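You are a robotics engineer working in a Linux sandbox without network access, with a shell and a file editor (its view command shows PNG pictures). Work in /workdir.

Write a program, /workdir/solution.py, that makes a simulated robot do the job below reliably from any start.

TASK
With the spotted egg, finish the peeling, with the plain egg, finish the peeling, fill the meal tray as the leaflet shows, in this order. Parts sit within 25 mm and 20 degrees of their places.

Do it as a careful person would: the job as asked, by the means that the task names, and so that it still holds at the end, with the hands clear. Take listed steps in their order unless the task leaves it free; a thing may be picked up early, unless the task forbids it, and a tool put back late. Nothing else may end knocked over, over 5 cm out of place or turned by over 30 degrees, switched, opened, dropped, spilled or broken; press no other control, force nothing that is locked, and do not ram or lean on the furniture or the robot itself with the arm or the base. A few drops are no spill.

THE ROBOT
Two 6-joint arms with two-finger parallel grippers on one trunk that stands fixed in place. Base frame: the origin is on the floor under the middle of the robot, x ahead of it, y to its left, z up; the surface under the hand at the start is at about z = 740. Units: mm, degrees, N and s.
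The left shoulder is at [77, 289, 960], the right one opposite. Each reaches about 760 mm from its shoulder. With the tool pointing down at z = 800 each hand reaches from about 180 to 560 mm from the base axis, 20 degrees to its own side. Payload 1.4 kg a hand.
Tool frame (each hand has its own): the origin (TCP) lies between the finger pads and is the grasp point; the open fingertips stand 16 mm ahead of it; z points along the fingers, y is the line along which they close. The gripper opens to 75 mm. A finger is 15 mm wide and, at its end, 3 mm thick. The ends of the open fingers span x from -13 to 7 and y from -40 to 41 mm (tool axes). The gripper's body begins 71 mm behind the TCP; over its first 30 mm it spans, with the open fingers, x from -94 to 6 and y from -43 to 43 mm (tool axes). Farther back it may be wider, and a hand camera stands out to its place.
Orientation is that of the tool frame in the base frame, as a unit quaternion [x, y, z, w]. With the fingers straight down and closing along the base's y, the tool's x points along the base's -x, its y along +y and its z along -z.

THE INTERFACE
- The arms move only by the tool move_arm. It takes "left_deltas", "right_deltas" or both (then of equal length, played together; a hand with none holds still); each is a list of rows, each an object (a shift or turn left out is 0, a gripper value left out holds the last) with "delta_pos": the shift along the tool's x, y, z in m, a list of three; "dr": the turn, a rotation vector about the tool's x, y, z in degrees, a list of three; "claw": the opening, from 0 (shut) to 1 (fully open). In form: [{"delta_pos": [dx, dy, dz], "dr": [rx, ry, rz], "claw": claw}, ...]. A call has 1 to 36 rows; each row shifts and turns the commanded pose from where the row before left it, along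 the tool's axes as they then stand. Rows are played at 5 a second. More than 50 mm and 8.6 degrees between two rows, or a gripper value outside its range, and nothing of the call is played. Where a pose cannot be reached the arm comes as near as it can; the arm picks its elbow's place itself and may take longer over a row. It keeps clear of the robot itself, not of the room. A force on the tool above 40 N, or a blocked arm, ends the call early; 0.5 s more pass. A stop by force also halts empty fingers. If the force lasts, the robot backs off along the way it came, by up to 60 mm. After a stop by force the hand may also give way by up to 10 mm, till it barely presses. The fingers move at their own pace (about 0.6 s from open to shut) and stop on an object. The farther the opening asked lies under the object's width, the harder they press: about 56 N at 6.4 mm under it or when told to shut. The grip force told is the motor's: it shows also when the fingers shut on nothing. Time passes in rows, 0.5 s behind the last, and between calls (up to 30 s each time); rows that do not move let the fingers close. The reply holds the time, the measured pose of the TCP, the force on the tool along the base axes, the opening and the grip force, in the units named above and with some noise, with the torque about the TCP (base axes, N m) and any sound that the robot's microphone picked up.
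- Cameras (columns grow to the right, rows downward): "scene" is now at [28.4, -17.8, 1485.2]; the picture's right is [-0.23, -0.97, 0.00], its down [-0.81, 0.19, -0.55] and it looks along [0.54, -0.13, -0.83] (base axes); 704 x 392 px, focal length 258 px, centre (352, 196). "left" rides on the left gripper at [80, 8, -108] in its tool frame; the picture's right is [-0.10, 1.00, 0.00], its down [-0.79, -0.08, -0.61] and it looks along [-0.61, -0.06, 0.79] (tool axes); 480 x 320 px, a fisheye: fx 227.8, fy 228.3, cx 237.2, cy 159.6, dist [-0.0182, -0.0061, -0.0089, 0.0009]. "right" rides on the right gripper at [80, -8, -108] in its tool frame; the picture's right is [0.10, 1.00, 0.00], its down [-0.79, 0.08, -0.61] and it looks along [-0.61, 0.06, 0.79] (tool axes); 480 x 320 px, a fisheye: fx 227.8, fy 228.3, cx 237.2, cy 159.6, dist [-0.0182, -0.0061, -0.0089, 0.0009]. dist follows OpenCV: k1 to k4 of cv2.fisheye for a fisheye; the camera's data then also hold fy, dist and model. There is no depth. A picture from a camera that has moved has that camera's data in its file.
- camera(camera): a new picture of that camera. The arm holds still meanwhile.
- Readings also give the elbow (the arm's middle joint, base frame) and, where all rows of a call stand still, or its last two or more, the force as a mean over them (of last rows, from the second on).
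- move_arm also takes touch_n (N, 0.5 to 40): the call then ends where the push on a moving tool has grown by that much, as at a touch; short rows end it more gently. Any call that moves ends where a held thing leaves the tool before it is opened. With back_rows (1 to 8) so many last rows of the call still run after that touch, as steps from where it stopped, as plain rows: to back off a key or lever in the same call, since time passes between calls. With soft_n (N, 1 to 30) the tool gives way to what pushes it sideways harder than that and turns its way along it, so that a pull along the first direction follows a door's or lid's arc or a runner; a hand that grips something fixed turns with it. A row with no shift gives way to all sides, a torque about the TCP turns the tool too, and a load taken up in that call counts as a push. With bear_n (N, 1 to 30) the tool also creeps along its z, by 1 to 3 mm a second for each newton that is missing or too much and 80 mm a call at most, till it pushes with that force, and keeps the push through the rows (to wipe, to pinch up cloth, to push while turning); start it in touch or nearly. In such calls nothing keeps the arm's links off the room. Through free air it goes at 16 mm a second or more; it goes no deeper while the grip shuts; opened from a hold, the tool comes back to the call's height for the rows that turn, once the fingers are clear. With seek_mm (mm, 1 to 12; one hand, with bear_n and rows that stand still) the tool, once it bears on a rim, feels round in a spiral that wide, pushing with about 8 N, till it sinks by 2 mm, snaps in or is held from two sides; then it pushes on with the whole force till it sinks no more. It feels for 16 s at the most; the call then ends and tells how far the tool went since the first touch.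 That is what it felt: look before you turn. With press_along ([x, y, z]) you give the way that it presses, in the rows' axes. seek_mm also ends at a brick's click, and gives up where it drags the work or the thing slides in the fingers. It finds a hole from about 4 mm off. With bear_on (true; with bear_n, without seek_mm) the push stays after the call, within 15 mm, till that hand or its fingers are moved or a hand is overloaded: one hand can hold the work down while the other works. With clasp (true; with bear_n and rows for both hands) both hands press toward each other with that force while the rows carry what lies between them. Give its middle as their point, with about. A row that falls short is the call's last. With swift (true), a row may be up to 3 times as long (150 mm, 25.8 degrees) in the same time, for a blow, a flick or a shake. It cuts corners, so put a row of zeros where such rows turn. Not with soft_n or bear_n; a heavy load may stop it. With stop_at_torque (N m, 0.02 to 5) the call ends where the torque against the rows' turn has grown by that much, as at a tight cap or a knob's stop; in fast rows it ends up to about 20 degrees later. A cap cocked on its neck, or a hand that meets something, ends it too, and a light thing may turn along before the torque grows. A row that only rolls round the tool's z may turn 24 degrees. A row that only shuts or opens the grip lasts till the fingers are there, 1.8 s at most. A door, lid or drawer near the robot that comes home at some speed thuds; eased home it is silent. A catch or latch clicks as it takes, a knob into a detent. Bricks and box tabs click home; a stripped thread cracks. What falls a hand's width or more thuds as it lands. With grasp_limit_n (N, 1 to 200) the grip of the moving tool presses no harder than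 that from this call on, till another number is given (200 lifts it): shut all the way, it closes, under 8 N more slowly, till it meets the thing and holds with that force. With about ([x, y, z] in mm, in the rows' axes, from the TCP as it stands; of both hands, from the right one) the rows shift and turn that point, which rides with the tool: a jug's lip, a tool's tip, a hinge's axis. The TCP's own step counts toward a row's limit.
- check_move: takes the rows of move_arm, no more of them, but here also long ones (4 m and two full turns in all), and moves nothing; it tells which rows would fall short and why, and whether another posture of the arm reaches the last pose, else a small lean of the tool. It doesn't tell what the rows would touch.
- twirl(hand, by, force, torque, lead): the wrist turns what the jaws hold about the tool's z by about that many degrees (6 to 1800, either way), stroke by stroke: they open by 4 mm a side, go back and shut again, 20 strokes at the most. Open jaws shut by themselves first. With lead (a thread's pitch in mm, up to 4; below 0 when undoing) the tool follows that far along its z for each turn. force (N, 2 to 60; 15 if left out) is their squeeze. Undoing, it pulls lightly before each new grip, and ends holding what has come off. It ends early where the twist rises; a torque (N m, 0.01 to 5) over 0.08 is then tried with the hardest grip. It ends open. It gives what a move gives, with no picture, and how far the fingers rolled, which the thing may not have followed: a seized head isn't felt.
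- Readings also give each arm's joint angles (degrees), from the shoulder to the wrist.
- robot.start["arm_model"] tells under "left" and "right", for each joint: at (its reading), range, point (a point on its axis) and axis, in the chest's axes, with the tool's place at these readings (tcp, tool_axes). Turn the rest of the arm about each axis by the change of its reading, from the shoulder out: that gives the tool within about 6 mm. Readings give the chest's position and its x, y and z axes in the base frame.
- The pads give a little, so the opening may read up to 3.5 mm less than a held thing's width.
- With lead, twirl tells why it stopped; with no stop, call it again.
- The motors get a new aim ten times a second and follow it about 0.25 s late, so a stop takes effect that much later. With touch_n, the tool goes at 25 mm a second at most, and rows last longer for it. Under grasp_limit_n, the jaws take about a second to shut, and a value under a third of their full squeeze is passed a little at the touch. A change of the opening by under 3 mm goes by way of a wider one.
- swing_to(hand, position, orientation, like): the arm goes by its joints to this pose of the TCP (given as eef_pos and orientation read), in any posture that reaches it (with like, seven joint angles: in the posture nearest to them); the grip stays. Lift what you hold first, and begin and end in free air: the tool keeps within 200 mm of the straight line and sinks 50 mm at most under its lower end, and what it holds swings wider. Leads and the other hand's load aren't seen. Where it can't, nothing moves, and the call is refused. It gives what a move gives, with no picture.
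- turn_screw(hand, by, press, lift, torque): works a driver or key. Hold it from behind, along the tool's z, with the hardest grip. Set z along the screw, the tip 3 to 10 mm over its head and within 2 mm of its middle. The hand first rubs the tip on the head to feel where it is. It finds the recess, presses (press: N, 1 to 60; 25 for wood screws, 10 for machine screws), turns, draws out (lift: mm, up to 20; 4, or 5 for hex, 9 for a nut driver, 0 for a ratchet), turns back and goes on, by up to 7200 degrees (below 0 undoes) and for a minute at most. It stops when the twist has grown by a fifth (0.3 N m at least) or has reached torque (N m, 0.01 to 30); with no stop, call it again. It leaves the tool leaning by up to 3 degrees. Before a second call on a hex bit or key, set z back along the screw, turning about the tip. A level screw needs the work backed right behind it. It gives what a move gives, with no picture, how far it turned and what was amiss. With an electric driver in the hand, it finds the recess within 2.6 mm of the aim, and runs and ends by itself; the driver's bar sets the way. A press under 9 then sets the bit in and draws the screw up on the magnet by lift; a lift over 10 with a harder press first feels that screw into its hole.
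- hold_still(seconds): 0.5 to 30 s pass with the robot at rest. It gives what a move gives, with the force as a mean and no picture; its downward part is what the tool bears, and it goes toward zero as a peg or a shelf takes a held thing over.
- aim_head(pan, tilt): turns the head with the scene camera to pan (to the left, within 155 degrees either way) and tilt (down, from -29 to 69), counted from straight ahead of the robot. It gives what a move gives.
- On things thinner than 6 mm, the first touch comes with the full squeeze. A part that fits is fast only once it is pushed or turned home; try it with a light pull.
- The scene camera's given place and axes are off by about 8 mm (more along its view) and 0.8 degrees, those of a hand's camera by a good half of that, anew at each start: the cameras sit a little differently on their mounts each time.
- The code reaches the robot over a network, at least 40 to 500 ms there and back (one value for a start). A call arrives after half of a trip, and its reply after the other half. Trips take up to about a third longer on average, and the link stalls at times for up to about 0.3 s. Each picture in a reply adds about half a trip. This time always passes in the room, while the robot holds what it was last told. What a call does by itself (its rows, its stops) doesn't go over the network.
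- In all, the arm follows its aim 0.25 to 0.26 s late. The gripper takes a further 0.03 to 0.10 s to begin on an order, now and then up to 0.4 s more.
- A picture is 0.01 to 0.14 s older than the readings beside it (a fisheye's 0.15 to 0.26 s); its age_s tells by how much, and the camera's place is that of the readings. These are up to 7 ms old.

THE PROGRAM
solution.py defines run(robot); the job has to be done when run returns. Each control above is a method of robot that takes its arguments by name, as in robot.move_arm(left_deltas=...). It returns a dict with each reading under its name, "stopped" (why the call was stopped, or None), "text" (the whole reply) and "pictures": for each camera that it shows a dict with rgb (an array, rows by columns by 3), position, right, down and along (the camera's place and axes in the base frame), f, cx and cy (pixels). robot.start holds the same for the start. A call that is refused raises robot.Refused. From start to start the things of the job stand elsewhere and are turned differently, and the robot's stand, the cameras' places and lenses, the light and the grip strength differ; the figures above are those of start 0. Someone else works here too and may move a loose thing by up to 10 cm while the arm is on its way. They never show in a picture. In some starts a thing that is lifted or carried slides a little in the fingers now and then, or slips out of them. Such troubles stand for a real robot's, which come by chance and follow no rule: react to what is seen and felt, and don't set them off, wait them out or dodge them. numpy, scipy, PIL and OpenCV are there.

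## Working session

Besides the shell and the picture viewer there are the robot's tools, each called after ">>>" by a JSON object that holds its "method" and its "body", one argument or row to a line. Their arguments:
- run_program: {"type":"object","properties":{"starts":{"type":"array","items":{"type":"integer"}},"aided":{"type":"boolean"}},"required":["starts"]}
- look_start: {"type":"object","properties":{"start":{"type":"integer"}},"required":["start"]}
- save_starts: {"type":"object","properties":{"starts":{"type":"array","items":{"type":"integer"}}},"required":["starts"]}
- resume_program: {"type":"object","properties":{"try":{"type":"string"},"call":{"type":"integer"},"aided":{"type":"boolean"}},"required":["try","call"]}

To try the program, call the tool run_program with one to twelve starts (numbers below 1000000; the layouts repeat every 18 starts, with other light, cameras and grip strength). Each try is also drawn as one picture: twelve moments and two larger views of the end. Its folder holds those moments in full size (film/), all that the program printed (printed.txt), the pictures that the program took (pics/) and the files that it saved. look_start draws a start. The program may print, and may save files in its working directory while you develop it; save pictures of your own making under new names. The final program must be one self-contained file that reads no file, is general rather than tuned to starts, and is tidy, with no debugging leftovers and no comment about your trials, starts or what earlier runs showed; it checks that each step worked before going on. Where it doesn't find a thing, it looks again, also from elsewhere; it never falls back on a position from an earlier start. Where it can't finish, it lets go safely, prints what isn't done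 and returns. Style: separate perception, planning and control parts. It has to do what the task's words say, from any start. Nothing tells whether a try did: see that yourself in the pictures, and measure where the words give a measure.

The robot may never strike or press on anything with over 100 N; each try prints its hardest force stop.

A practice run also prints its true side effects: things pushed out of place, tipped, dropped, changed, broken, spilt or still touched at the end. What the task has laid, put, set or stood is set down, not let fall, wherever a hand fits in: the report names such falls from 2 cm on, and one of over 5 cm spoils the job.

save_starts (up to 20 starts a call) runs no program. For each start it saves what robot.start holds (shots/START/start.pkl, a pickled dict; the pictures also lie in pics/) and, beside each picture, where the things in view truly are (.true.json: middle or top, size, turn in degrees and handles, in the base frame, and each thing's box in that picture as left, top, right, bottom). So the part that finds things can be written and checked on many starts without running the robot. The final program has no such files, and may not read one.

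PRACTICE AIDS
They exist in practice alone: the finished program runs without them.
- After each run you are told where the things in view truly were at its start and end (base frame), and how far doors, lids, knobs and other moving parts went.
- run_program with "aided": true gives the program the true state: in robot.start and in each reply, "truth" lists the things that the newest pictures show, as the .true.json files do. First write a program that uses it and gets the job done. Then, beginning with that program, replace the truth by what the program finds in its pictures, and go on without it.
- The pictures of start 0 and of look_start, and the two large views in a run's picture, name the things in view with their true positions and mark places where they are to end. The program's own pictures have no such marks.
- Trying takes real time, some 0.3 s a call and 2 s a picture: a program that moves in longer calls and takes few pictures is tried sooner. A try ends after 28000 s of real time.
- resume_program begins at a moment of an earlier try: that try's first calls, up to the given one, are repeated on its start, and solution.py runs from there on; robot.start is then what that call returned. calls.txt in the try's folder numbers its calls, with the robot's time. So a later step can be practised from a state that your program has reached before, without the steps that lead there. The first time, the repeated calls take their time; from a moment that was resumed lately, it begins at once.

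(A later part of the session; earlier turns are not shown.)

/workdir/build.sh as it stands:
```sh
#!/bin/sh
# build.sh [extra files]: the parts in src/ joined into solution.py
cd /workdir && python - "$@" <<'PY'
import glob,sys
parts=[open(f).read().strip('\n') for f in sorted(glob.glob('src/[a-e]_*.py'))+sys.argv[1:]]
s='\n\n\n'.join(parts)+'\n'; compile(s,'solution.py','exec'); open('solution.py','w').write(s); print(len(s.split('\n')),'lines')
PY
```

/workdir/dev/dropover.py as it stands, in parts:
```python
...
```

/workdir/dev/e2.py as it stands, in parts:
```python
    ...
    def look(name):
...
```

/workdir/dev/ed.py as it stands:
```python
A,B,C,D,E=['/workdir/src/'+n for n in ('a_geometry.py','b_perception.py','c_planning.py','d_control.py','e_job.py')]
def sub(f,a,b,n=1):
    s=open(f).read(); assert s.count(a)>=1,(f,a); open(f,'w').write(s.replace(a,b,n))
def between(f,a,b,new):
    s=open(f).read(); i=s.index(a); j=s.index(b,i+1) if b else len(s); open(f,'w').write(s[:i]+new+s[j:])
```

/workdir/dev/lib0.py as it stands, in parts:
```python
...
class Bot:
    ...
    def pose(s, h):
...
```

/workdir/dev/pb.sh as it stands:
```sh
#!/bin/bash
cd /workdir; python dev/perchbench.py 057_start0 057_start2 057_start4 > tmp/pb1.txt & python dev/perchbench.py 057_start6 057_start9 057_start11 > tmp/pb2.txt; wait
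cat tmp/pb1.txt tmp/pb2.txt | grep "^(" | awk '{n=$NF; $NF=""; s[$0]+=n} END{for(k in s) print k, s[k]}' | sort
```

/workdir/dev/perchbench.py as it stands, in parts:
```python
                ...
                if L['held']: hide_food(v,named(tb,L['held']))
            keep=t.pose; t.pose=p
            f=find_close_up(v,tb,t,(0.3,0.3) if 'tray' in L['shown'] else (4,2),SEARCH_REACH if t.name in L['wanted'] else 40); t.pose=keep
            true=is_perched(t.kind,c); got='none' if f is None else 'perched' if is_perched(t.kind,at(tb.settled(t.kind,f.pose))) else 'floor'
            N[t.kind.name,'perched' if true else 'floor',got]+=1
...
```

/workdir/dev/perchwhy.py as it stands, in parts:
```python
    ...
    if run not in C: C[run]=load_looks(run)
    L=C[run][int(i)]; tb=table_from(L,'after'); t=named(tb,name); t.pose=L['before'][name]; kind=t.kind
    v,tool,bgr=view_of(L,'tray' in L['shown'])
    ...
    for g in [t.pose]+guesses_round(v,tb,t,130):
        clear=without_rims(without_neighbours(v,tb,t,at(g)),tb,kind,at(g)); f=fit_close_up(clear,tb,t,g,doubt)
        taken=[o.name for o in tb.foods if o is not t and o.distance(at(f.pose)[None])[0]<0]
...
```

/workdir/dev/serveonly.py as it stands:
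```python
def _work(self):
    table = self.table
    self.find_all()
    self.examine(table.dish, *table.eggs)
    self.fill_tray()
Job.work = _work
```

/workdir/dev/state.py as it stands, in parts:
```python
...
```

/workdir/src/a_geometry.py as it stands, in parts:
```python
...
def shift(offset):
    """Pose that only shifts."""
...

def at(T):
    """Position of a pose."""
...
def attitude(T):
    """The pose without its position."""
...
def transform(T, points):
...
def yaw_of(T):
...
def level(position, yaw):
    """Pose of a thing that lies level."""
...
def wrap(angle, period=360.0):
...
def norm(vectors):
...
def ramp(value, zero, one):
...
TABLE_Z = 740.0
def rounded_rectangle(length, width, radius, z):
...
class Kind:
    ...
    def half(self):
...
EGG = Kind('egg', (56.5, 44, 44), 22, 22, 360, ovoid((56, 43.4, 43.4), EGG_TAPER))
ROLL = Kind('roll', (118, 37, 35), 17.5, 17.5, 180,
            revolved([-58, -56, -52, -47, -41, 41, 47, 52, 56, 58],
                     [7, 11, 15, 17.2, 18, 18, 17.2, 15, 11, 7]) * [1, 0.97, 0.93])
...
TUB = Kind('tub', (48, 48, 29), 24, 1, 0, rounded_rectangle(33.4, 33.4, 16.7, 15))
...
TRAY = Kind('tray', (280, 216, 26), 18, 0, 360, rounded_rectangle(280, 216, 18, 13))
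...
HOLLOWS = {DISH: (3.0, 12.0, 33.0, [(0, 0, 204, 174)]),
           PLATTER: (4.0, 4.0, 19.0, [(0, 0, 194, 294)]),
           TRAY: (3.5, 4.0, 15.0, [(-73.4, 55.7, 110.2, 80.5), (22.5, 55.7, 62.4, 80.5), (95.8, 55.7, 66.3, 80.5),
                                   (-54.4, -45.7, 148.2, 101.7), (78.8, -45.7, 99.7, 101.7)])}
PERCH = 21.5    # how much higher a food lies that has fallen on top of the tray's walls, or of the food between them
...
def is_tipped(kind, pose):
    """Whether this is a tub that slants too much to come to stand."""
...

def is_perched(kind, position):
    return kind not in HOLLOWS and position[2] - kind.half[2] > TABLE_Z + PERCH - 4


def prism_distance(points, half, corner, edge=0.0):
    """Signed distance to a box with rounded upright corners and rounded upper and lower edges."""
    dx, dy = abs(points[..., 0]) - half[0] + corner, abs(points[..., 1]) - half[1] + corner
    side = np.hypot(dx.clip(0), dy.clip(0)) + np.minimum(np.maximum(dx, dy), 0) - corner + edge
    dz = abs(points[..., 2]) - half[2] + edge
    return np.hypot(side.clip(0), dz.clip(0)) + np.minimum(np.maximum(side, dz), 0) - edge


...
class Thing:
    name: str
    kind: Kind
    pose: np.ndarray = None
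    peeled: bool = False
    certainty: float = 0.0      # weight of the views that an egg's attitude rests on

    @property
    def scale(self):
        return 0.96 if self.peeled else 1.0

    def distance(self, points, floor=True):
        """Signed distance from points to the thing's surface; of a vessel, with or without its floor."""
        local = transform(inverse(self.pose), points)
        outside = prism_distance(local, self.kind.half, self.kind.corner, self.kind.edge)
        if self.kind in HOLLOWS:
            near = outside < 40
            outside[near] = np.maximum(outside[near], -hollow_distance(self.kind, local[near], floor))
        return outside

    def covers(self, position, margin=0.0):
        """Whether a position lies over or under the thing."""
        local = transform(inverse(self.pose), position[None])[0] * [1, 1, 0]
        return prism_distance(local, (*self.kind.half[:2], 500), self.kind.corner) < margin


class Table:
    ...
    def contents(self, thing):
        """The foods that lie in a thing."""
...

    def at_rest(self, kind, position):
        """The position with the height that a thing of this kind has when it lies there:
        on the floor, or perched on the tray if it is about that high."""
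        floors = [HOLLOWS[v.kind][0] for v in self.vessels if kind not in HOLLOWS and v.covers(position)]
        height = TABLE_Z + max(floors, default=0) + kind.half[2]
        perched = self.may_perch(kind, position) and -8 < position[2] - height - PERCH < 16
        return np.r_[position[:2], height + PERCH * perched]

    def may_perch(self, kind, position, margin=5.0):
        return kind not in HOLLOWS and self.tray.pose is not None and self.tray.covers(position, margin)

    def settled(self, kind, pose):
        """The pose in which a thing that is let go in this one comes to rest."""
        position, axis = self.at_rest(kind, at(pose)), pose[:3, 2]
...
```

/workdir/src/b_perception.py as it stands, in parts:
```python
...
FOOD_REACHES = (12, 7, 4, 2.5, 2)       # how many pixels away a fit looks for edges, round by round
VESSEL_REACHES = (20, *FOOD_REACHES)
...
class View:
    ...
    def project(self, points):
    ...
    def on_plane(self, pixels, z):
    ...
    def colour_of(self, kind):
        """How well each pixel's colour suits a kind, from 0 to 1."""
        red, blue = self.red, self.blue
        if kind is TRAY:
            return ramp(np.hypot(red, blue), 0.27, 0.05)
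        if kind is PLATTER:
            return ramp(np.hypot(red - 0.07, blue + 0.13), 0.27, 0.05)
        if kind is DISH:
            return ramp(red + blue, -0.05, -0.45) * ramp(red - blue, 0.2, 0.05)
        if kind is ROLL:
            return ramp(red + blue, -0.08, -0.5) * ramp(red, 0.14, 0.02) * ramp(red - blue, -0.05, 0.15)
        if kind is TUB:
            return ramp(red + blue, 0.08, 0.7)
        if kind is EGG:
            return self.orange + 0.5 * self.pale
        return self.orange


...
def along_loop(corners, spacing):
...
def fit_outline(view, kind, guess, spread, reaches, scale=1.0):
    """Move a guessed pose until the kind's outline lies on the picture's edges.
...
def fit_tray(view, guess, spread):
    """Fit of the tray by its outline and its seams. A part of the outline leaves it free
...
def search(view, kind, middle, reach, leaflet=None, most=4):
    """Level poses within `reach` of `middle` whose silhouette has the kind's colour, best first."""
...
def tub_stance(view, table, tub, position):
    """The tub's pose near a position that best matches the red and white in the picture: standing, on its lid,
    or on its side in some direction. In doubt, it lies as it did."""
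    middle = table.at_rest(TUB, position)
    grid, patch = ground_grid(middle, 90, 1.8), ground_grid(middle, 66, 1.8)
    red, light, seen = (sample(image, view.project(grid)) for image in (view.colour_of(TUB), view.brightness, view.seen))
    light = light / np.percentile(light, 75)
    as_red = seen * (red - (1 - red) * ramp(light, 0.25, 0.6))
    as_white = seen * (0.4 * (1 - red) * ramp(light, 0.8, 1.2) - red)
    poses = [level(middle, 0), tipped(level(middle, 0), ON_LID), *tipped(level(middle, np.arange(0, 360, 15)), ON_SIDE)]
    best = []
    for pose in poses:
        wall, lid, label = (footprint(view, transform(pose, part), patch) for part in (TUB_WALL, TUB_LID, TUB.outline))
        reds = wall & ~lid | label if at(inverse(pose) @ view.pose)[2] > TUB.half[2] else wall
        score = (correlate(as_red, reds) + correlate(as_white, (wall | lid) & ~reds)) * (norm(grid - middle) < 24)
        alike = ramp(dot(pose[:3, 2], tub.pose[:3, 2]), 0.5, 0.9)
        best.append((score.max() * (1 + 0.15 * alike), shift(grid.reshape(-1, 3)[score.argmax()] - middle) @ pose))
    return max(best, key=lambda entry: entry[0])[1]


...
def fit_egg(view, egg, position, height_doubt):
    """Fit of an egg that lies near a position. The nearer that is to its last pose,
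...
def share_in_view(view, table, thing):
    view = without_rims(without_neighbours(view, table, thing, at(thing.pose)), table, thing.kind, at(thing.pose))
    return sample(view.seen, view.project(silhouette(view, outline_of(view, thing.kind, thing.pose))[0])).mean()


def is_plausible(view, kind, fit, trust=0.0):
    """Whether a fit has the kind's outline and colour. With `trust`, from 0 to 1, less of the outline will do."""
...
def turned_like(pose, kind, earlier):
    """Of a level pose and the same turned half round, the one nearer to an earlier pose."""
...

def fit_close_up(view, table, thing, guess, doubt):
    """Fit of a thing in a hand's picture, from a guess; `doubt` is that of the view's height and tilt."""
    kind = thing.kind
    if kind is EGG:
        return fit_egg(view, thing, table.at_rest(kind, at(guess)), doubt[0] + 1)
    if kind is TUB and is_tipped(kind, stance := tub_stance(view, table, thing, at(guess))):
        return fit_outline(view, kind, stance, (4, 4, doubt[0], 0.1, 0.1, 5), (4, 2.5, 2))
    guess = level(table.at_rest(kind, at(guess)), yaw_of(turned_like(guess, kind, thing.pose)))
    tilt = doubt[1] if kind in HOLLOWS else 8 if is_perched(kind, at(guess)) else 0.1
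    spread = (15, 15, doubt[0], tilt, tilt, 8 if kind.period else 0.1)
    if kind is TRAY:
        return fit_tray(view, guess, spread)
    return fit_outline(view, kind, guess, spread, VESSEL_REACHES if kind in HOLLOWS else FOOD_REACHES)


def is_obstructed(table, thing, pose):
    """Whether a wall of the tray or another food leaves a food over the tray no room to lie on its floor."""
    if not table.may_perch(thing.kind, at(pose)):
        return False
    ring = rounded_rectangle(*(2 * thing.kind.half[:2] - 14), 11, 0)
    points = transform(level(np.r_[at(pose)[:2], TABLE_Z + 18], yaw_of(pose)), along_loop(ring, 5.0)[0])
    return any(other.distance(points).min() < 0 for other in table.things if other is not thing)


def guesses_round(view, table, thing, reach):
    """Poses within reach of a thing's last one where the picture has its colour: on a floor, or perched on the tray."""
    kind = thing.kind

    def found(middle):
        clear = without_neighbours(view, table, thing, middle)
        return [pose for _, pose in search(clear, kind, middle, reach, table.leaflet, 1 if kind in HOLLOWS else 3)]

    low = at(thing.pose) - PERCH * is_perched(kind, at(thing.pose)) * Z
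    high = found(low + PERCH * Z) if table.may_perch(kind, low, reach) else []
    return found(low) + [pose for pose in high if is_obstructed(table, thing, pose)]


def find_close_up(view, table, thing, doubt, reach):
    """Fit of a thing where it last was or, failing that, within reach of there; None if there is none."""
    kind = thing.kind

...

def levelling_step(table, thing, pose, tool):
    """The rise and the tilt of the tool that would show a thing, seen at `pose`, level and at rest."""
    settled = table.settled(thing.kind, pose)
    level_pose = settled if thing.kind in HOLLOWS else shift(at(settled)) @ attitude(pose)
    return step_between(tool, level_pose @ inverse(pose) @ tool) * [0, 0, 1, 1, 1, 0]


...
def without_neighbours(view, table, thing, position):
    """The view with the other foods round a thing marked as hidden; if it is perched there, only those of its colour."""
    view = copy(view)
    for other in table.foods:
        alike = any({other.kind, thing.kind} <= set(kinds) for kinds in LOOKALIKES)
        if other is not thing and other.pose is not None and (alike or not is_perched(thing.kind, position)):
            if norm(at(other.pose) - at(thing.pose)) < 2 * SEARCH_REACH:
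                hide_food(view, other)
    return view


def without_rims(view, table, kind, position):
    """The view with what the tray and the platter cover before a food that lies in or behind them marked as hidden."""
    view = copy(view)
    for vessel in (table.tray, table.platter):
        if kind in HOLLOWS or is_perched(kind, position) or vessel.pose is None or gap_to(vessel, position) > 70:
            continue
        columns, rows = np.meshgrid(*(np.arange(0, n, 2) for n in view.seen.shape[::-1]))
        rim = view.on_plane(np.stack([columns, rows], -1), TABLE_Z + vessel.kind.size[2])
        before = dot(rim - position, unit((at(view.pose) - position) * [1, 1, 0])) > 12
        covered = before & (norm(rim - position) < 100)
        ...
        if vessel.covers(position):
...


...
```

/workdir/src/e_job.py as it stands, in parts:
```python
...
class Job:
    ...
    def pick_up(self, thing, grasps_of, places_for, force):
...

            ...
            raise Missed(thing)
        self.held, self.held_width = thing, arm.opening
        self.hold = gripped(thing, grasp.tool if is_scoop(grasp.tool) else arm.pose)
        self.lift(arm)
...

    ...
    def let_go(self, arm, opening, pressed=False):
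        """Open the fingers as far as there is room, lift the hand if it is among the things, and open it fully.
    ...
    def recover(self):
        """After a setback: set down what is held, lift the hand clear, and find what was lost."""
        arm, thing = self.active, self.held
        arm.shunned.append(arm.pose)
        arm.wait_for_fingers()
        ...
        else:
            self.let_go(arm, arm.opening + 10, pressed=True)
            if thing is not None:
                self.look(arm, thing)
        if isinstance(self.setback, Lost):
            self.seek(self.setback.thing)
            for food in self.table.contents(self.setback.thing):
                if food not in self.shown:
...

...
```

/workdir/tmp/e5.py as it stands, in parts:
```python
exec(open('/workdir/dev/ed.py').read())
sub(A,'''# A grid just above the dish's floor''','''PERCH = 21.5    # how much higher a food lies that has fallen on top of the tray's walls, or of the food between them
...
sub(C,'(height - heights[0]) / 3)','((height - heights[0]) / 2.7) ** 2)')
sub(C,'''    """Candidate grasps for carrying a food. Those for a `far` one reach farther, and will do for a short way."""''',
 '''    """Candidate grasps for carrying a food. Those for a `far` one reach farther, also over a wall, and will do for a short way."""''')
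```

```bash
cd /workdir && sed -n 1,420p src/c_planning.py
```

```text
# ======================================================================
# Planning
# ======================================================================

HOVER = 55.0            # how far the hand waits and looks above a grasp or a place
RELEASE_GAP = 2.0       # room that each finger needs to let go
SLACK = 2.5             # how much less room will do for a move that is under way
PINCHED = 100.0         # a move that costs this much is too tight to begin, though one that is under way goes on
PLATFORM_EDGE, PLATFORM_TOP = 180.0, 900.0


# ---------------------------------------------------------------- clearance

def hand_model():
    """Points on the hand (tool frame): x, y, z, how it moves with the half opening, room it needs."""
    sections = ((16, (-6, 0, 6), 3, 0), (10, (-9, 7), 4.5, 0), (4, (-13, -3, 7), 6, 0), (-3, (-18, 7), 8, 0),
                (-11, (-24, -8, 7), 10, 1), (-20, (-35, 7), 13, 1), (-30, (-48, -20, 7), 17, 2),
                (-41, (-70, -32, 7), 22, 2), (-52, (-92, -64, -36, -14, 7), 27, 4))
    fingers = [(x, side * y, z, side, room) for z, xs, thickness, room in sections
               for x in xs for y in (0, thickness) for side in (1, -1)]
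    body = [(x, y, z, 0, 5) for x in (-94, -60, -27, 6) for y in (-43, 0, 43) for z in (-60, -100)]
    camera_and_wrist = [(90, 0, -121, 0, 28), (45, 0, -110, 0, 22), (-44, 0, -166, 0, 60)]
    return np.array(fingers + body + camera_and_wrist, float)


HAND = hand_model()
FINGERTIPS = HAND[HAND[:, 2] >= 10]


def hand_points(model, tools, openings):
    return transform(tools, model[:, :3] + np.multiply.outer(np.divide(openings, 2), model[:, 3])[..., None] * Y)


def distance_to_things(things, points):
    """Distance to the nearest of the things. A food makes way for a light push, so reaching into one counts for less."""
    distance = np.full(points.shape[:-1], 99.0)
    for thing in things:
        radius = np.hypot(*thing.kind.half[:2])
        near = (abs(points - at(thing.pose)) < np.array([radius, radius, thing.kind.half[2]]) + 75).all(-1)
        gap = thing.distance(points[near])
        distance[near] = np.minimum(distance[near], gap if thing.kind in HOLLOWS else gap - gap.clip(-6, 0) * 5 / 6)
    return distance


def distance_to_room(table, points, top=True):
    """Distance to the robot's platform, the leaflet and the table top."""
    distance = np.maximum(points[..., 0] - PLATFORM_EDGE, points[..., 2] - PLATFORM_TOP)
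    if top:
        distance = np.minimum(distance, points[..., 2] - TABLE_Z)
    if table.leaflet is not None:
        local = transform(inverse(table.leaflet @ turn(Y, LEAFLET_LEAN)), points)
        outside = np.maximum(np.maximum(-local[..., 0], abs(local[..., 1]) - LEAFLET_WIDTH / 2), local[..., 2] - LEAFLET_LENGTH)
        distance = np.minimum(distance, outside - 8)
    return distance


def others(table, thing):
    return [other for other in table.things if other is not thing]


def hand_clearance(table, things, tools, openings, model=HAND):
    points = hand_points(model, tools, openings)
    return (np.minimum(distance_to_things(things, points), distance_to_room(table, points)) - model[:, 4]).min(-1)


def ring_round(kind, height):
    """Points round a food (its own frame) at a height above its underside."""
    inset = kind.edge - np.sqrt(kind.edge ** 2 - max(kind.edge - height, 0) ** 2)
    ring = rounded_rectangle(*(2 * (kind.half[:2] - inset)), kind.corner - inset, height - kind.half[2])
    return along_loop(ring, 11.0)[0]


def side_room(table, thing, poses):
    """Room beside a food that lies at each of these poses."""
    rings = [ring_round(thing.kind, height) for height in (8, thing.kind.half[2] + 2)]
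    points = transform(levelled(poses), np.vstack([*rings, np.zeros(3)]))
    things = others(table, thing)
    room = distance_to_things([other for other in things if other.kind not in HOLLOWS], points)
    for vessel in (other for other in things if other.kind in HOLLOWS):
        room = np.minimum(room, vessel.distance(points, floor=False))
    return room.min(-1)


def lifted(tools, height=HOVER):
    return shift(height * Z) @ tools


def raised(tools, height=HOVER):
    """The poses higher up in the plane of the fingers, in which the open hand comes and goes."""
    closing = tools[..., :3, 1]
    up = Z - closing * closing[..., 2:]
    return shift(height * up / up[..., 2:].clip(0.3)) @ tools


def shortfall(value, plenty, least, slack=0.0):
    """A cost that is 0 from `plenty` on and grows to 1 at `least`. Below that it is pinched for a `slack`, then endless."""
    cost = ramp(value, plenty, least) ** 2 + (value < least) * PINCHED * (1 + least - value)
    return np.where(value < least - slack, np.inf, cost)


def nearness(tools, pose):
    """1 for tool poses that lie over or under a pose and are turned like it, falling to 0 for others."""
    return ramp(norm((at(tools) - at(pose))[..., :2]), 80, 10) * ramp(angle_between(tools, pose), 40, 0)


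def habit_cost(arm, tools):
    """Cost for leaving the pose that the arm has, and for going back to one where it met a setback."""
    return 1.5 * (1 - nearness(tools, arm.pose)) + sum(2.5 * nearness(tools, pose) for pose in arm.shunned)


def posture_cost(arm, tools):
    """Cost of working at these poses: for slanting, and for coming near the end of the arm's reach."""
    lean, tilt = np.degrees(np.arcsin(tools[..., 2, :2].clip(-1, 1))).T * [[-1], [1]]
    margin = arm.reach_margin(tools, lifted, raised)
    return ((lean - 5) / 35) ** 2 + (tilt / 25) ** 2 + 3 * shortfall(margin, 18, 2, 1.5) + habit_cost(arm, tools)


def crowding_cost(table, thing, tools, widths, gaps, least):
    """Cost for the want of room when the hand comes down to these poses with its fingers
    `gaps` away from a thing, and closes on it."""
    around = others(table, thing)
    room = np.minimum(hand_clearance(table, around, tools, widths + 2 * gaps),
                      hand_clearance(table, around, tools, widths + gaps / 2, FINGERTIPS))
    free = room >= least - SLACK
    for height in (12, 30):
        room[free] = np.minimum(room[free], hand_clearance(table, around, raised(tools[free], height), (widths + 2 * gaps)[free]))
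    return 4 * shortfall(room, 7, least, SLACK)


# ---------------------------------------------------------------- grasps

@dataclass
class Grasps:
    """Ways of gripping one thing; each field has one entry for each way."""
    tool: np.ndarray
    width: np.ndarray
    gap: np.ndarray
    cost: np.ndarray

    def __getitem__(self, which):
        return Grasps(*(field[which] for field in vars(self).values()))

    def __add__(self, other):
        return Grasps(*map(np.concatenate, zip(vars(self).values(), vars(other).values())))


def width_along(kind, directions):
    """What the fingers must span to close on a food along these directions (its own frame)."""
    if kind in (EGG, TANGERINE):
        return norm(directions * kind.size)
    dx, dy, dz = abs(directions).T
    if kind is TUB:
        return kind.size[1] + 10 * dz
    square = np.hypot(dy, dz)
    return (kind.size[1] + 13 * dx) / square + (kind is TEMPEH) * kind.size[2] * dz


def either_way(*values):
    return sorted({0, *values, *np.negative(values)})


def tools_at(thing, closing, lean, tilt, overlap, offset=0.0, height=0.0):
    """Tool poses whose fingertips reach `overlap` past a point of a thing, and the widths that they span.
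    The point lies `offset` along the thing and `height` above its middle."""
    frame = levelled(thing.pose)
    tools = (frame @ shift(np.outer(offset, X) + np.outer(height, Z)) @ tool_attitude(closing, lean, tilt)
             @ shift(np.outer(overlap - FINGERTIP, Z) + np.outer(np.clip(overlap / 5, 0, 3), X)))
    return tools, width_along(thing.kind, (inverse(frame) @ tools)[:, :3, 1])


def with_gaps(tools, widths, costs):
    """Grasps with a generous and with a tight gap between the open fingers and the thing."""
    gaps = np.minimum(9, (FULL_OPENING - 2 - widths) / 2)
    grasps = Grasps(tools, widths, gaps, costs) + Grasps(tools, widths, np.minimum(gaps, 4.5), costs + 1)
    return grasps[grasps.gap > 4]


def tipped_grasps(tub):
    """Grasps of a tub that has tipped over: on its side, across its lid or from lid to bottom; on its lid, across its wall."""
    closing, lean, tilt, overlap = combinations(np.arange(0, 360, 90), np.arange(-31, 54, 6), either_way(12, 24), [10, 6])
    on_side, across = tub.pose[2, 2] > 0, closing % 180 > 0
    tools = tools_at(tub, closing, lean, tilt, overlap, 10 * across * on_side, np.where(across, 2.5, 7))[0]
    square = across | (abs(tools[:, :3, 1] @ tub.pose[:3, 2]) > 0.99)
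    widths = np.where(across, 48 if on_side else 42, 30)
    return with_gaps(tools[square], widths[square], ((10 - overlap[square]) / 4) ** 2)


def grasps_for(thing, far=False):
    """Candidate grasps for carrying a food. Those for a `far` one reach farther, also over a wall, and will do for a short way."""
    kind = thing.kind
    if is_tipped(kind, thing.pose):
        return tipped_grasps(thing)
    closings = np.arange(0, 360, 15) if kind.period in (0, 360) else [90, 270]
    leans = np.r_[np.arange(-31, 48, 6), 50, 53] if not far else np.r_[np.arange(-31, 42, 6), np.arange(44, 54, 1.5)]
    tilts = either_way(*{TEMPEH: (), TUB: (10, 20) if far else ()}.get(kind, (10, 20, 28)))
    heights = kind.half[2] - np.array([6.5, 4]) if kind in (TEMPEH, TUB) else [0, 5, 10] if far and kind is not ROLL else [0]
    offsets = either_way(*{ROLL: (12, 24, 34, 42), TEMPEH: (10, 20)}.get(kind, ()))
    offsets = [offset for offset in offsets if far or abs(offset) < 0.21 * kind.size[0]]
    closing, lean, tilt, overlap, offset, height = combinations(closings, leans, tilts, [10, 6], offsets, heights)
    tools, widths = tools_at(thing, closing, lean, tilt, overlap, offset, height)
    lengthwise = abs(dot(tools[:, :3, 1], thing.pose[:3, 0])) * (kind.period > 0)
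    return with_gaps(tools, widths, 40 * lengthwise ** 2 * (1 - lengthwise ** 2) + (offset / 22) ** 2
                     + ((10 - overlap) / 6) ** 2 + ((height - heights[0]) / 2.7) ** 2)


def end_grasps(egg):
    """Grasps by an egg's ends, where the pads can't catch the loose pieces that still lean on its flanks."""
    grasps = grasps_for(egg)
    return grasps[abs(unit(grasps.tool[:, :3, 1] * [1, 1, 0]) @ egg.pose[:3, 0]) > 0.92]


def scoops_for(table, roll):
    """Grasps of a far roll with the hand on its side and wide open, the lower finger at the roll's foot.
    That finger must get down to the floor, so it needs room over any rim before the roll."""
    closing, lean, tilt, offset = combinations(np.add.outer([90, 270], either_way(10)).ravel(), np.arange(-37, 44, 5),
                                               np.outer([-1, 1], [37, 42, 47, 52, 56]).ravel(), either_way(12, 24))
    tools, widths = tools_at(roll, closing, lean, tilt, np.ones(len(lean)), offset, np.zeros(len(lean)))
    gaps = (FULL_OPENING - 3 - widths) / 2
    tools = tools @ shift(np.outer(np.sign(tools[:, 2, 1]) * (gaps - 1.5), Y))
    lowest = hand_points(FINGERTIPS, tools, widths + 2 * gaps)[..., 2].min(-1)
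    tools = raised(tools, (at(roll.pose)[2] - ROLL.half[2] + 1.5 - lowest)[:, None])
    scoops = Grasps(tools, widths, gaps, (offset / 12) ** 2 + (wrap(closing, 90) / 6) ** 2 + ramp(abs(tilt), 42, 56))
    scoops = scoops[np.maximum(*(reach_margin(hand, tools) for hand in SIDE)) > -10]
    rims = [vessel for vessel in table.vessels if not vessel.covers(at(roll.pose))]
    room = distance_to_things(rims, hand_points(HAND, scoops.tool, scoops.width + 2 * scoops.gap)).min(-1)
    return replace(scoops, cost=scoops.cost + 4 * shortfall(room, 14, 6, SLACK))


def far_grasps(table, thing):
    grasps = grasps_for(thing, far=True)
    return grasps + scoops_for(table, thing) if thing.kind is ROLL else grasps


def is_scoop(tool):
    return abs(tool[2, 1]) > 0.55


def centred(holds):
    """Poses in the tool's frame, moved to the middle between the fingers."""
    return shift(-at(holds) * Y) @ holds


def gripped(thing, tool):
    """The pose of a thing in the tool's frame, once the closing fingers have squared and centred it."""
    skew = wrap(yaw_of(tool @ turn(Z, 90)) - 90 - yaw_of(thing.pose), 180) * (thing.kind.period == 180)
    return centred(inverse(nudged(tool, np.r_[0, 0, 0, -skew * Z])) @ thing.pose)


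def is_close(A, B, looks):
    """Whether what a hand sees from one pose still holds at another; after some looks, less will do."""
    return norm(at(A) - at(B)) < 18 + 6 * looks and angle_between(A, B) < 14 + 3 * looks


def feasible_grasps(table, arm, thing, grasps, batch=250):
    """Those grasps that the arm can take, with their whole cost, in batches from the cheapest on."""
    fingertips = hand_points(np.array([[0, 4, FINGERTIP, 1], [0, -4, FINGERTIP, -1]]), grasps.tool, grasps.width)
    costs = grasps.cost + posture_cost(arm, grasps.tool) + litter_at(table, fingertips, 16).sum(-1) / 50
    grasps = replace(grasps, cost=costs)[np.argsort(costs)[:np.isfinite(costs).sum()]]
    for first in range(0, len(grasps.cost), batch):
        some = grasps[first:first + batch]
        least = some.cost[0]
        some.cost = some.cost + crowding_cost(table, thing, some.tool, some.width, some.gap, 1.0)
        clear = hand_clearance(table, [thing], some.tool, some.width + 2 * some.gap) > 0
        yield least, some[np.isfinite(some.cost) & clear]


# ---------------------------------------------------------------- places

@dataclass
class Places:
    """Poses in which a thing may be laid down, and what each costs."""
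    pose: np.ndarray
    cost: np.ndarray
    play: float = RELEASE_GAP   # room that the hand needs there on each side


def with_slants(kind, poses, costs, fine=False):
    """Places at these level poses, with the slants at which a kind may be let go; if `fine`, with more of them."""
    rolls = {EGG: np.arange(-180, 180, 12), ROLL: either_way(8, 15, 24), TANGERINE: either_way(12), TEMPEH: either_way(7)}
    pitches = {EGG: either_way(9), TANGERINE: either_way(12)}.get(kind, either_way(4, 8) if fine else [0])
    which, roll, pitch = combinations(np.flatnonzero(np.isfinite(costs)), rolls.get(kind, [0]), pitches)
    per_roll, per_pitch = {EGG: (0, 1 / 9), TANGERINE: (1 / 12, 1 / 9), ROLL: (1 / 12, 1 / 4)}.get(kind, (1 / 6, 1 / 4))
    return Places(poses[which] @ turn(Y, pitch) @ turn(X, roll), costs[which] + (per_roll * roll) ** 2 + (per_pitch * pitch) ** 2)


def places_near(table, thing, target, hand, fine=False):
    """The target and those poses near it that will do as well; unless `fine`, only a few of them."""
    kind = thing.kind
    yaws = np.arange(0, 360, 15) if not kind.period else np.add.outer(np.arange(0, 360, kind.period), either_way(4, 8)).ravel()
    inward = np.outer([6, 12], unit((arm_base(hand) - at(target)) * [1, 1, 0]))
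    moves = np.vstack([inward, transform(attitude(target), np.stack(combinations(*[either_way(2.5, 5, 8)] * 2, [0]), -1))])
    move, yaw = combinations(np.arange(len(moves)), yaws)
    poses = shift(moves[move]) @ target @ turn(Z, yaw)
    twins = [replace(food, pose=meal_place(table, food)) for food in others(table, thing) if food.kind is kind]
    left_for_twin = distance_to_things(twins, transform(poses, ring_round(kind, kind.half[2]))).min(-1)
    costs = ((norm(moves[move]) / 9) ** 2 + (wrap(yaw, kind.period or 15) / (4 if kind is EGG else 7)) ** 2
             + 3 * shortfall(side_room(table, thing, poses), 4, -1, SLACK) + 4 * ramp(left_for_twin, 10, 0) ** 2)
    aside = costs.reshape(len(moves), -1)[len(inward):]
    aside[aside.argsort(0).argsort(0) >= (25 if fine else 1)] = np.inf
    return with_slants(kind, poses, costs, fine)


def meal_place(table, thing):
    """Where the leaflet puts a food."""
    x, y, yaw = next(row[2:] for row in MEAL if row[0] == thing.name)
    pose = table.tray.pose @ level([x, y, 0], yaw)
    return level(table.at_rest(thing.kind, at(pose)), yaw_of(pose))


def meal_places(table, food, arm, fine):
    return places_near(table, food, meal_place(table, food), arm.hand, fine)


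def is_served(table, food, distance, angle):
    """Whether a food lies in its compartment, and within a distance and an angle of the leaflet's place."""
    if food.pose is None or table.tray.pose is None or is_tipped(food.kind, food.pose):
        return False
    place = meal_place(table, food)
    turned = wrap(yaw_of(food.pose) - yaw_of(place), 180) * (food.kind.period > 0)
    foot = transform(inverse(table.tray.pose) @ levelled(food.pose), ring_round(food.kind, 8))
    inside = hollow_distance(TRAY, foot, False).max() < (9 if food.kind is TUB else 5)
    return inside and norm(at(food.pose) - at(place)) < distance and abs(turned) < angle


def release_opening(table, thing, tool, width):
    """How wide the fingers may open to let go without pushing what stands beside them."""
    openings = np.minimum(width + 2 * np.arange(RELEASE_GAP, 8), FULL_OPENING)
    room = hand_clearance(table, others(table, thing), np.stack([tool] * len(openings)), openings)
    return openings[room >= min(1.5, room[0] - 0.3)].max()


@dataclass
class Move:
    """A way for one arm to grip a thing and to lay it down."""
    arm: object
    grasp: Grasps
    place: np.ndarray       # the tool's pose when the thing is down
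    cost: float


def best_place(table, arm, thing, grasps, places, bound=np.inf):
    """The cheapest move with one of these grasps to one of these places, if it costs less than `bound`."""
    move = None
    for some in np.array_split(np.argsort(grasps.cost), 1 + len(grasps.cost) * len(places.cost) // 30000):
        grasp, place = combinations(some, np.arange(len(places.cost)))
        holds = inverse(centred(inverse(grasps.tool) @ thing.pose))
        cost = grasps.cost[grasp] + places.cost[place]
        worthwhile = (cost < bound) & (dot(places.pose[place, 2, :3], holds[grasp, :3, 2]) < -0.45)
        grasp, place, cost = grasp[worthwhile], place[worthwhile], cost[worthwhile]
        tools = places.pose[place] @ holds[grasp]
        cost = cost + posture_cost(arm, tools)
        for batch in np.array_split(np.argsort(cost), 1 + len(cost) // 300):
            batch = batch[cost[batch] < bound]
            if not len(batch):
                break
            total = cost[batch] + crowding_cost(table, thing, tools[batch], grasps.width[grasp[batch]], places.play, -1.0)
            if total.min() < bound:
                best = batch[total.argmin()]
                move, bound = Move(arm, grasps[grasp[best]], tools[best], total.min()), total.min() - 0.2
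    return move


def plan_move(table, arm, thing, grasps, places, bound=np.inf):
    """The cheapest move of a thing from where it lies to one of the places, or None."""
    move = None
    for least, some in feasible_grasps(table, arm, thing, grasps):
        if not len(places.cost) or least + places.cost.min() >= bound:
            break
        move = best_place(table, arm, thing, some, places, bound) or move
        bound = bound if move is None else move.cost - 0.3
    return move


def cheapest(arms, plan):
    """The cheapest of the moves that plan(arm, bound) gives, or None."""
    best = None
    for arm in arms:
        best = plan(arm, PINCHED if best is None else best.cost) or best
    return best


def free_places(table, thing, positions, yaws, cost_of, most=120):
    """The cheapest level poses among these at which a food can lie by itself outside the tray, and their costs."""
    positions = np.array([table.at_rest(thing.kind, position) for position in positions.reshape(-1, 3)
                          if not table.tray.covers(position) and (thing.kind is EGG or not table.dish.covers(position))])
    which, yaw = combinations(np.arange(len(positions)), yaws)
    poses = level(positions[which], yaw)
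    around = distance_to_room(table, transform(poses, ring_round(thing.kind, 8)), top=False).min(-1)
    on_bare_table = at(poses)[:, 2] < TABLE_Z + thing.kind.half[2] + 1
    cost = 3 * shortfall(np.minimum(side_room(table, thing, poses), around), 35, 4) + 3 * thing.peeled * on_bare_table
    poses, cost = poses[np.isfinite(cost)], cost[np.isfinite(cost)]
    cost = cost + cost_of(poses)
    keep = np.argsort(cost)[:min(most, np.isfinite(cost).sum())]
    return poses[keep], cost[keep]


def relay_places(table, arms, thing, target):
    """Free places, clear of loose shell, at which one of the arms could grip a thing in the way that its target calls for."""
    grasps = grasps_for(thing)
    lowest = (hand_points(HAND, grasps.tool, grasps.width + 18)[..., 2] - HAND[:, 4]).min(-1)
    grasps = grasps[lowest > at(thing.pose)[2] - thing.kind.half[2] + 1.5]
    last = cheapest(arms, lambda arm, bound: best_place(
        table, arm, thing, grasps, places_near(table, thing, target, arm.hand), bound))
    if last is None:
        return None
    hold = inverse(levelled(thing.pose)) @ last.grasp.tool

    def cost_of(poses):
        way = norm(at(poses) - at(thing.pose))
        cost = (posture_cost(last.arm, poses @ hold) + way / 150
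                + litter_at(table, at(poses), 34) / 25 + 20 * ramp(way, 80, 50) * table.dish.covers(at(thing.pose)))
        cost[norm((at(poses) - arm_base(last.arm.hand))[:, :2]) > 520] += 3
        some = np.argsort(cost)[:1500]
        crowding = np.full(len(cost), np.inf)
        crowding[some] = crowding_cost(table, thing, poses[some] @ hold, np.full(len(some), last.grasp.width), 9.0, 1.0)
        return cost + crowding

    positions = ground_grid(np.array([470.0, -60, 0]), (190, 450), 35)
    return with_slants(thing.kind, *free_places(table, thing, positions, yaw_of(thing.pose) + np.arange(0, 360, 20), cost_of))
```

```bash
cd /workdir && cat > tmp/e.py <<'EOF'
exec(open('/workdir/dev/ed.py').read())
between(A,'def is_perched(','def prism_distance(','')
between(A,'    def at_rest(','        if kind is EGG:\n            return shift','''    def at_rest(self, kind, position):
        """The position with the height that a thing of this kind has when it lies there."""
        floors = [HOLLOWS[v.kind][0] for v in self.vessels if kind not in HOLLOWS and v.covers(position)]
        return np.r_[position[:2], TABLE_Z + max(floors, default=0) + kind.half[2]]

    def landed(self, thing, position):
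        """Like at_rest, but a fallen food that is high enough over the tray stays perched on it."""
        return self.at_rest(thing.kind, position) + PERCH * (thing.is_perched(position) and self.tray.covers(position, 5)) * Z

    def settled(self, thing, pose):
        """The pose in which a thing that is let go in this one comes to rest."""
        kind, position, axis = thing.kind, self.landed(thing, at(pose)), pose[:3, 2]
''')
sub(A,'''    certainty: float = 0.0      # weight of the views that an egg's attitude rests on
''','''    fallen: bool = False        # it has slipped out of the fingers near the tray, and has not been gripped since
    certainty: float = 0.0      # weight of the views that an egg's attitude rests on
''')
sub(A,'''    def distance(self, points, floor=True):''','''    def is_perched(self, position):
        return self.fallen and position[2] - self.kind.half[2] > TABLE_Z + PERCH - 4

    def distance(self, points, floor=True):''')
sub(B,'middle = table.at_rest(TUB, position)','middle = table.landed(tub, position)')
between(B,'def fit_close_up(','def levelling_step(','''def fit_close_up(view, table, thing, guess, doubt):
    """Fit of a thing in a hand's picture, from a guess; `doubt` is that of the view's height and tilt."""
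    kind, position = thing.kind, table.landed(thing, at(guess))
    height, tilt = (4, 10) if thing.is_perched(position) else (doubt[0], doubt[1] if kind in HOLLOWS else 0.1)
    if kind is EGG:
        return fit_egg(view, thing, position, height + 1)
    if kind is TUB and is_tipped(kind, stance := tub_stance(view, table, thing, position)):
        return fit_outline(view, kind, stance, (4, 4, height, tilt, tilt, 5), (4, 2.5, 2))
    guess = level(position, yaw_of(turned_like(guess, kind, thing.pose)))
    spread = (15, 15, height, tilt, tilt, 8 if kind.period else 0.1)
    if kind is TRAY:
        return fit_tray(view, guess, spread)
    return fit_outline(view, kind, guess, spread, VESSEL_REACHES if kind in HOLLOWS else FOOD_REACHES)


def is_obstructed(table, food, pose):
    """Whether a wall of the tray or another food in it leaves no room on its floor for a food, under a pose."""
    ring = rounded_rectangle(*(2 * food.kind.half[:2] - 14), 11, 0)
    points = transform(level(np.r_[at(pose)[:2], TABLE_Z + 18], yaw_of(pose)), along_loop(ring, 5.0)[0])
    return any(other.distance(points).min() < 0 for other in [table.tray, *table.contents(table.tray)] if other is not food)


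def guesses_round(view, table, thing, reach):
    """Poses within reach of a thing's last one where the picture has its colour. A fallen food may also be perched."""
    def found(middle):
        clear = without_neighbours(view, table, thing, middle)
        return [pose for _, pose in search(clear, thing.kind, middle, reach, table.leaflet, 1 if thing.kind in HOLLOWS else 3)]

    low = at(thing.pose) - PERCH * thing.is_perched(at(thing.pose)) * Z
    lying = found(low)
    if not thing.fallen:
        return lying
    nearer = [shift(view.on_plane(view.project(at(pose)), low[2] + PERCH)) @ attitude(pose) for pose in lying]
    return lying + [pose for pose in nearer + found(low + PERCH * Z) if is_obstructed(table, thing, pose)]


def find_close_up(view, table, thing, doubt, reach):
    """Fit of a thing where it last was or, failing that, within reach of there; None if there is none."""
    kind = thing.kind

    def fits_from(guesses, doubt):
        for guess in guesses:
            clear = unhidden(view, table, thing, at(guess))
            fit = fit_close_up(clear, table, thing, guess, doubt)
            taken = any(other is not thing and other.pose is not None and kind not in HOLLOWS
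                        and other.distance(at(fit.pose)[None])[0] < 0 for other in table.foods)
            trust = ramp(norm(at(fit.pose) - at(thing.pose)), 25, 12) * (kind not in HOLLOWS)
            if is_plausible(clear, kind, fit, trust) and not taken:
                yield fit

    def quality(fit):
        turned = abs(wrap(yaw_of(fit.pose) - yaw_of(thing.pose), kind.period or 1))
        strayed = norm(at(fit.pose) - at(thing.pose))
        wrong_level = thing.fallen and thing.is_perched(at(fit.pose)) != is_obstructed(table, thing, fit.pose)
        return fit.agreeing + 0.5 * (fit.visible - wrong_level) - 0.15 * ramp(turned, 15, 80) - 0.15 * ramp(strayed, 15, 100)

    fits = list(fits_from([thing.pose], doubt))
    if thing.fallen or not (fits and fits[0].agreeing > (0.7 if kind is EGG else 0.8)):
        guesses = guesses_round(view, table, thing, reach)
        if kind in HOLLOWS:
            guesses += [thing.pose] + [shift(at(pose)) @ attitude(thing.pose) for pose in guesses]
            doubt = np.multiply(doubt, 2)
        fits += fits_from(guesses, doubt)
    return max(fits, key=quality, default=None)


''')
sub(B,'table.settled(thing.kind, pose)','table.settled(thing, pose)',2)
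sub(B,'not is_perched(thing.kind, position)','not thing.is_perched(position)')
sub(B,'''def without_rims(view, table, kind, position):
    """The view with what the tray and the platter cover before a food that lies in or behind them marked as hidden."""
    view = copy(view)
    for vessel in (table.tray, table.platter):
        if kind in HOLLOWS or is_perched(kind, position) or vessel''','''def unhidden(view, table, thing, position):
    """The view of a thing at a position without its neighbours, and without what the tray and the platter cover before it."""
    view = without_neighbours(view, table, thing, position)
    for vessel in (table.tray, table.platter):
        if thing.kind in HOLLOWS or thing.is_perched(position) or vessel''')
sub(B,'without_rims(without_neighbours(view, table, thing, at(thing.pose)), table, thing.kind, at(thing.pose))','unhidden(view, table, thing, at(thing.pose))')
sub(C,'''Those for a `far` one reach farther, also over a wall, and will do for a short way."""''','''Those for a `far` one reach farther, and will do for a short way.
    A fallen one may lie where only its upper half is free."""''')
sub(C,'[0, 5, 10] if far and kind is not ROLL else [0]','[0, 5, 10] if thing.fallen else [0]')
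sub(E,'''        self.held, self.held_width = thing, arm.opening
''','''        self.held, self.held_width, thing.fallen = thing, arm.opening, False
''')
sub(E,'''        else:
            self.let_go(arm, arm.opening + 10, pressed=True)
            if thing is not None:
                self.look(arm, thing)
''','''        else:
            self.let_go(arm, arm.opening + 10, pressed=True)
            if thing is not None:
                thing.fallen = self.table.tray in self.table.vessels and self.table.tray.covers(at(thing.pose), 60)
                self.look(arm, thing)
''')
P='/workdir/dev/perchbench.py'
sub(P,'keep=t.pose; t.pose=p','keep=t.pose; t.pose=p; t.fallen=True')
sub(P,'true=is_perched(t.kind,c)','true=t.is_perched(c)'); sub(P,'is_perched(t.kind,at(tb.settled(t.kind,f.pose)))','t.is_perched(at(tb.settled(t,f.pose)))')
P='/workdir/dev/perchwhy.py'
sub(P,'kind=t.kind','kind=t.kind; t.fallen=True'); sub(P,'without_rims(without_neighbours(v,tb,t,at(g)),tb,kind,at(g))','unhidden(v,tb,t,at(g))')
EOF
python tmp/e.py; grep -n "without_rims" src/*.py dev/trace.py; dev/pb.sh;  cat tmp/pb1.txt tmp/pb2.txt | grep -v "^(" | sed 's/array//; s/057_start//; s/ wanted / w /; s/true //' | cut -c1-100 | awk '{k=$1 $3 $5 $6; if(c[k]++<6) print}'
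```

```text
('egg', 'floor', 'floor')  293
('egg', 'floor', 'perched')  11
('egg', 'perched', 'perched')  37
('roll', 'floor', 'floor')  182
('roll', 'floor', 'perched')  10
('roll', 'perched', 'perched')  8
('tangerine', 'floor', 'floor')  42
('tangerine', 'floor', 'none')  32
('tangerine', 'floor', 'perched')  4
('tangerine', 'perched', 'floor')  2
('tangerine', 'perched', 'perched')  5
('tempeh', 'floor', 'floor')  70
('tempeh', 'floor', 'none')  12
('tempeh', 'floor', 'perched')  3
('tempeh', 'perched', 'floor')  1
('tempeh', 'perched', 'perched')  11
('tub', 'floor', 'floor')  57
('tub', 'floor', 'perched')  1
('tub', 'perched', 'floor')  8
('tub', 'perched', 'none')  12
('tub', 'perched', 'perched')  108
0 13 plain egg w False perched ('0.66 0.47', ([-2.4,  0.9, 17. ]))
0 14 plain egg w False perched ('0.72 0.66', ([-14.8,  20.3,  16.4]))
0 15 plain egg w False perched ('0.79 0.71', ([-10.9,  17. ,  16.6]))
0 63 first roll - False perched ('0.58 0.64', ([-6. , 13.1, 16.7]))
0 65 tub w True none None
0 68 tub w True none None
0 69 tub w True floor ('0.68 0.43', ([  1.7,  20.2, -17.4]))
0 71 tub w True floor ('0.70 0.38', ([ 12.3,  17.3, -20.4]))
0 77 tub w True floor ('0.76 0.48', ([ 11.2,  -2.8, -17.4]))
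0 78 tub w True floor ('0.71 0.38', ([ 10.9,  -1.4, -17.4]))
0 79 tub w True floor ('0.83 0.30', ([  3.1,   3.4, -17.4]))
0 80 plain egg - False perched ('0.75 0.53', ([-20.6,   0.8,  17.8]))
0 80 tub w True floor ('0.73 0.30', ([  3.1,   1. , -17.4]))
0 81 tub w True none None
0 82 tub w True none None
0 84 tub w True none None
0 85 tub w True none None
0 112 second roll - False perched ('0.98 0.49', ([-16.9,  19.2,  19.8]))
0 117 first roll w False perched ('0.98 0.53', ([-9.7, -0.4, 18.4]))
0 128 spotted egg - False perched ('0.66 0.91', ([-25.3,   1.4,  19.5]))
0 128 second roll - False perched ('0.98 0.48', ([-16.5,  19.6,  19.9]))
0 129 spotted egg w False perched ('0.74 0.84', ([-9.6,  5.2, 14.5]))
0 129 plain egg - False perched ('0.77 0.60', ([-12. ,   9.7,  14.9]))
0 132 first roll w False perched ('0.98 0.53', ([-10.6,   0.1,  18.6]))
2 47 tub - False perched ('1.00 0.56', ([-24.5,  -0.3,  20.2]))
4 81 tempeh w False perched ('0.88 0.67', ([-21.3,  -7. ,  20.9]))
6 49 tub w True none None
6 59 tub w True none None
6 61 tub w True none None
6 62 tempeh - False perched ('0.65 0.99', ([-19.6,  14. ,  19.5]))
6 63 first roll - False perched ('0.77 0.47', ([  6. , -31.1,  19.7]))
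6 65 tub w True none None
6 67 second roll - False perched ('0.90 0.49', ([-9.1, 44.4, 20.5]))
6 73 tub w True floor ('0.64 0.40', ([ -7.2,  40.8, -22.5]))
6 80 tangerine w True floor ('1.00 0.55', ([10.3, -5.4, -7. ]))
6 82 tangerine w True floor ('0.98 0.74', ([ 6. ,  9.1, -6.1]))
6 96 tangerine w False perched ('0.72 0.56', ([-17.3,   2.6,  20.4]))
6 97 tangerine w False perched ('0.71 0.54', ([-15.7,   2.9,  19.2]))
6 104 tempeh w False perched ('0.93 0.46', ([-27. ,   9.6,  20.8]))
6 107 first roll w False perched ('0.89 0.80', ([-8.6,  7. , 17.2]))
6 122 first roll w False perched ('0.93 0.75', ([-8.2,  6.6, 16.9]))
6 127 tangerine w False perched ('0.75 0.49', ([-17. ,   3.7,  19.7]))
6 128 tangerine w False perched ('0.73 0.49', ([-15.5,   2.8,  18.9]))
6 136 tub w True none None
9 11 spotted egg - False perched ('0.75 0.62', ([-17. ,   0.1,  17.6]))
9 22 spotted egg - False perched ('0.75 0.65', ([-15.6,   9.8,  18.2]))
9 25 plain egg w False perched ('0.68 0.77', ([  7.7, -16.5,  17.8]))
9 62 tempeh w True floor ('0.74 0.47', ([ 17.2,   2.9, -24.7]))
9 102 spotted egg - False perched ('0.57 0.58', ([-34.5,   7. ,  20.4]))
9 102 first roll - False perched ('1.00 0.34', ([-34.2,  -1.4,  20.2]))
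```

```bash
cd /workdir && cat > tmp/e.py <<'EOF'
exec(open('/workdir/dev/ed.py').read())
sub(E,'''            self.let_go(arm, arm.opening + 10, pressed=True)
            if thing is not None:
                thing.fallen = self.table.tray in self.table.vessels and self.table.tray.covers(at(thing.pose), 60)
''','''            if thing is not None:
                thing.fallen = tray.pose is not None and tray.covers(at(arm.pose), 80)
            self.let_go(arm, arm.opening + 10, pressed=True)
            if thing is not None:
''')
sub(E,'''        arm, thing = self.active, self.held
        arm.shunned''','''        arm, thing, tray = self.active, self.held, self.table.tray
        arm.shunned''')
EOF
python tmp/e.py; grep -n "settled\|without_rims\|is_perched" dev/trace.py; ./build.sh dev/trace.py dev/serveonly.py dev/dropover.py
```

```text
2898 lines
```

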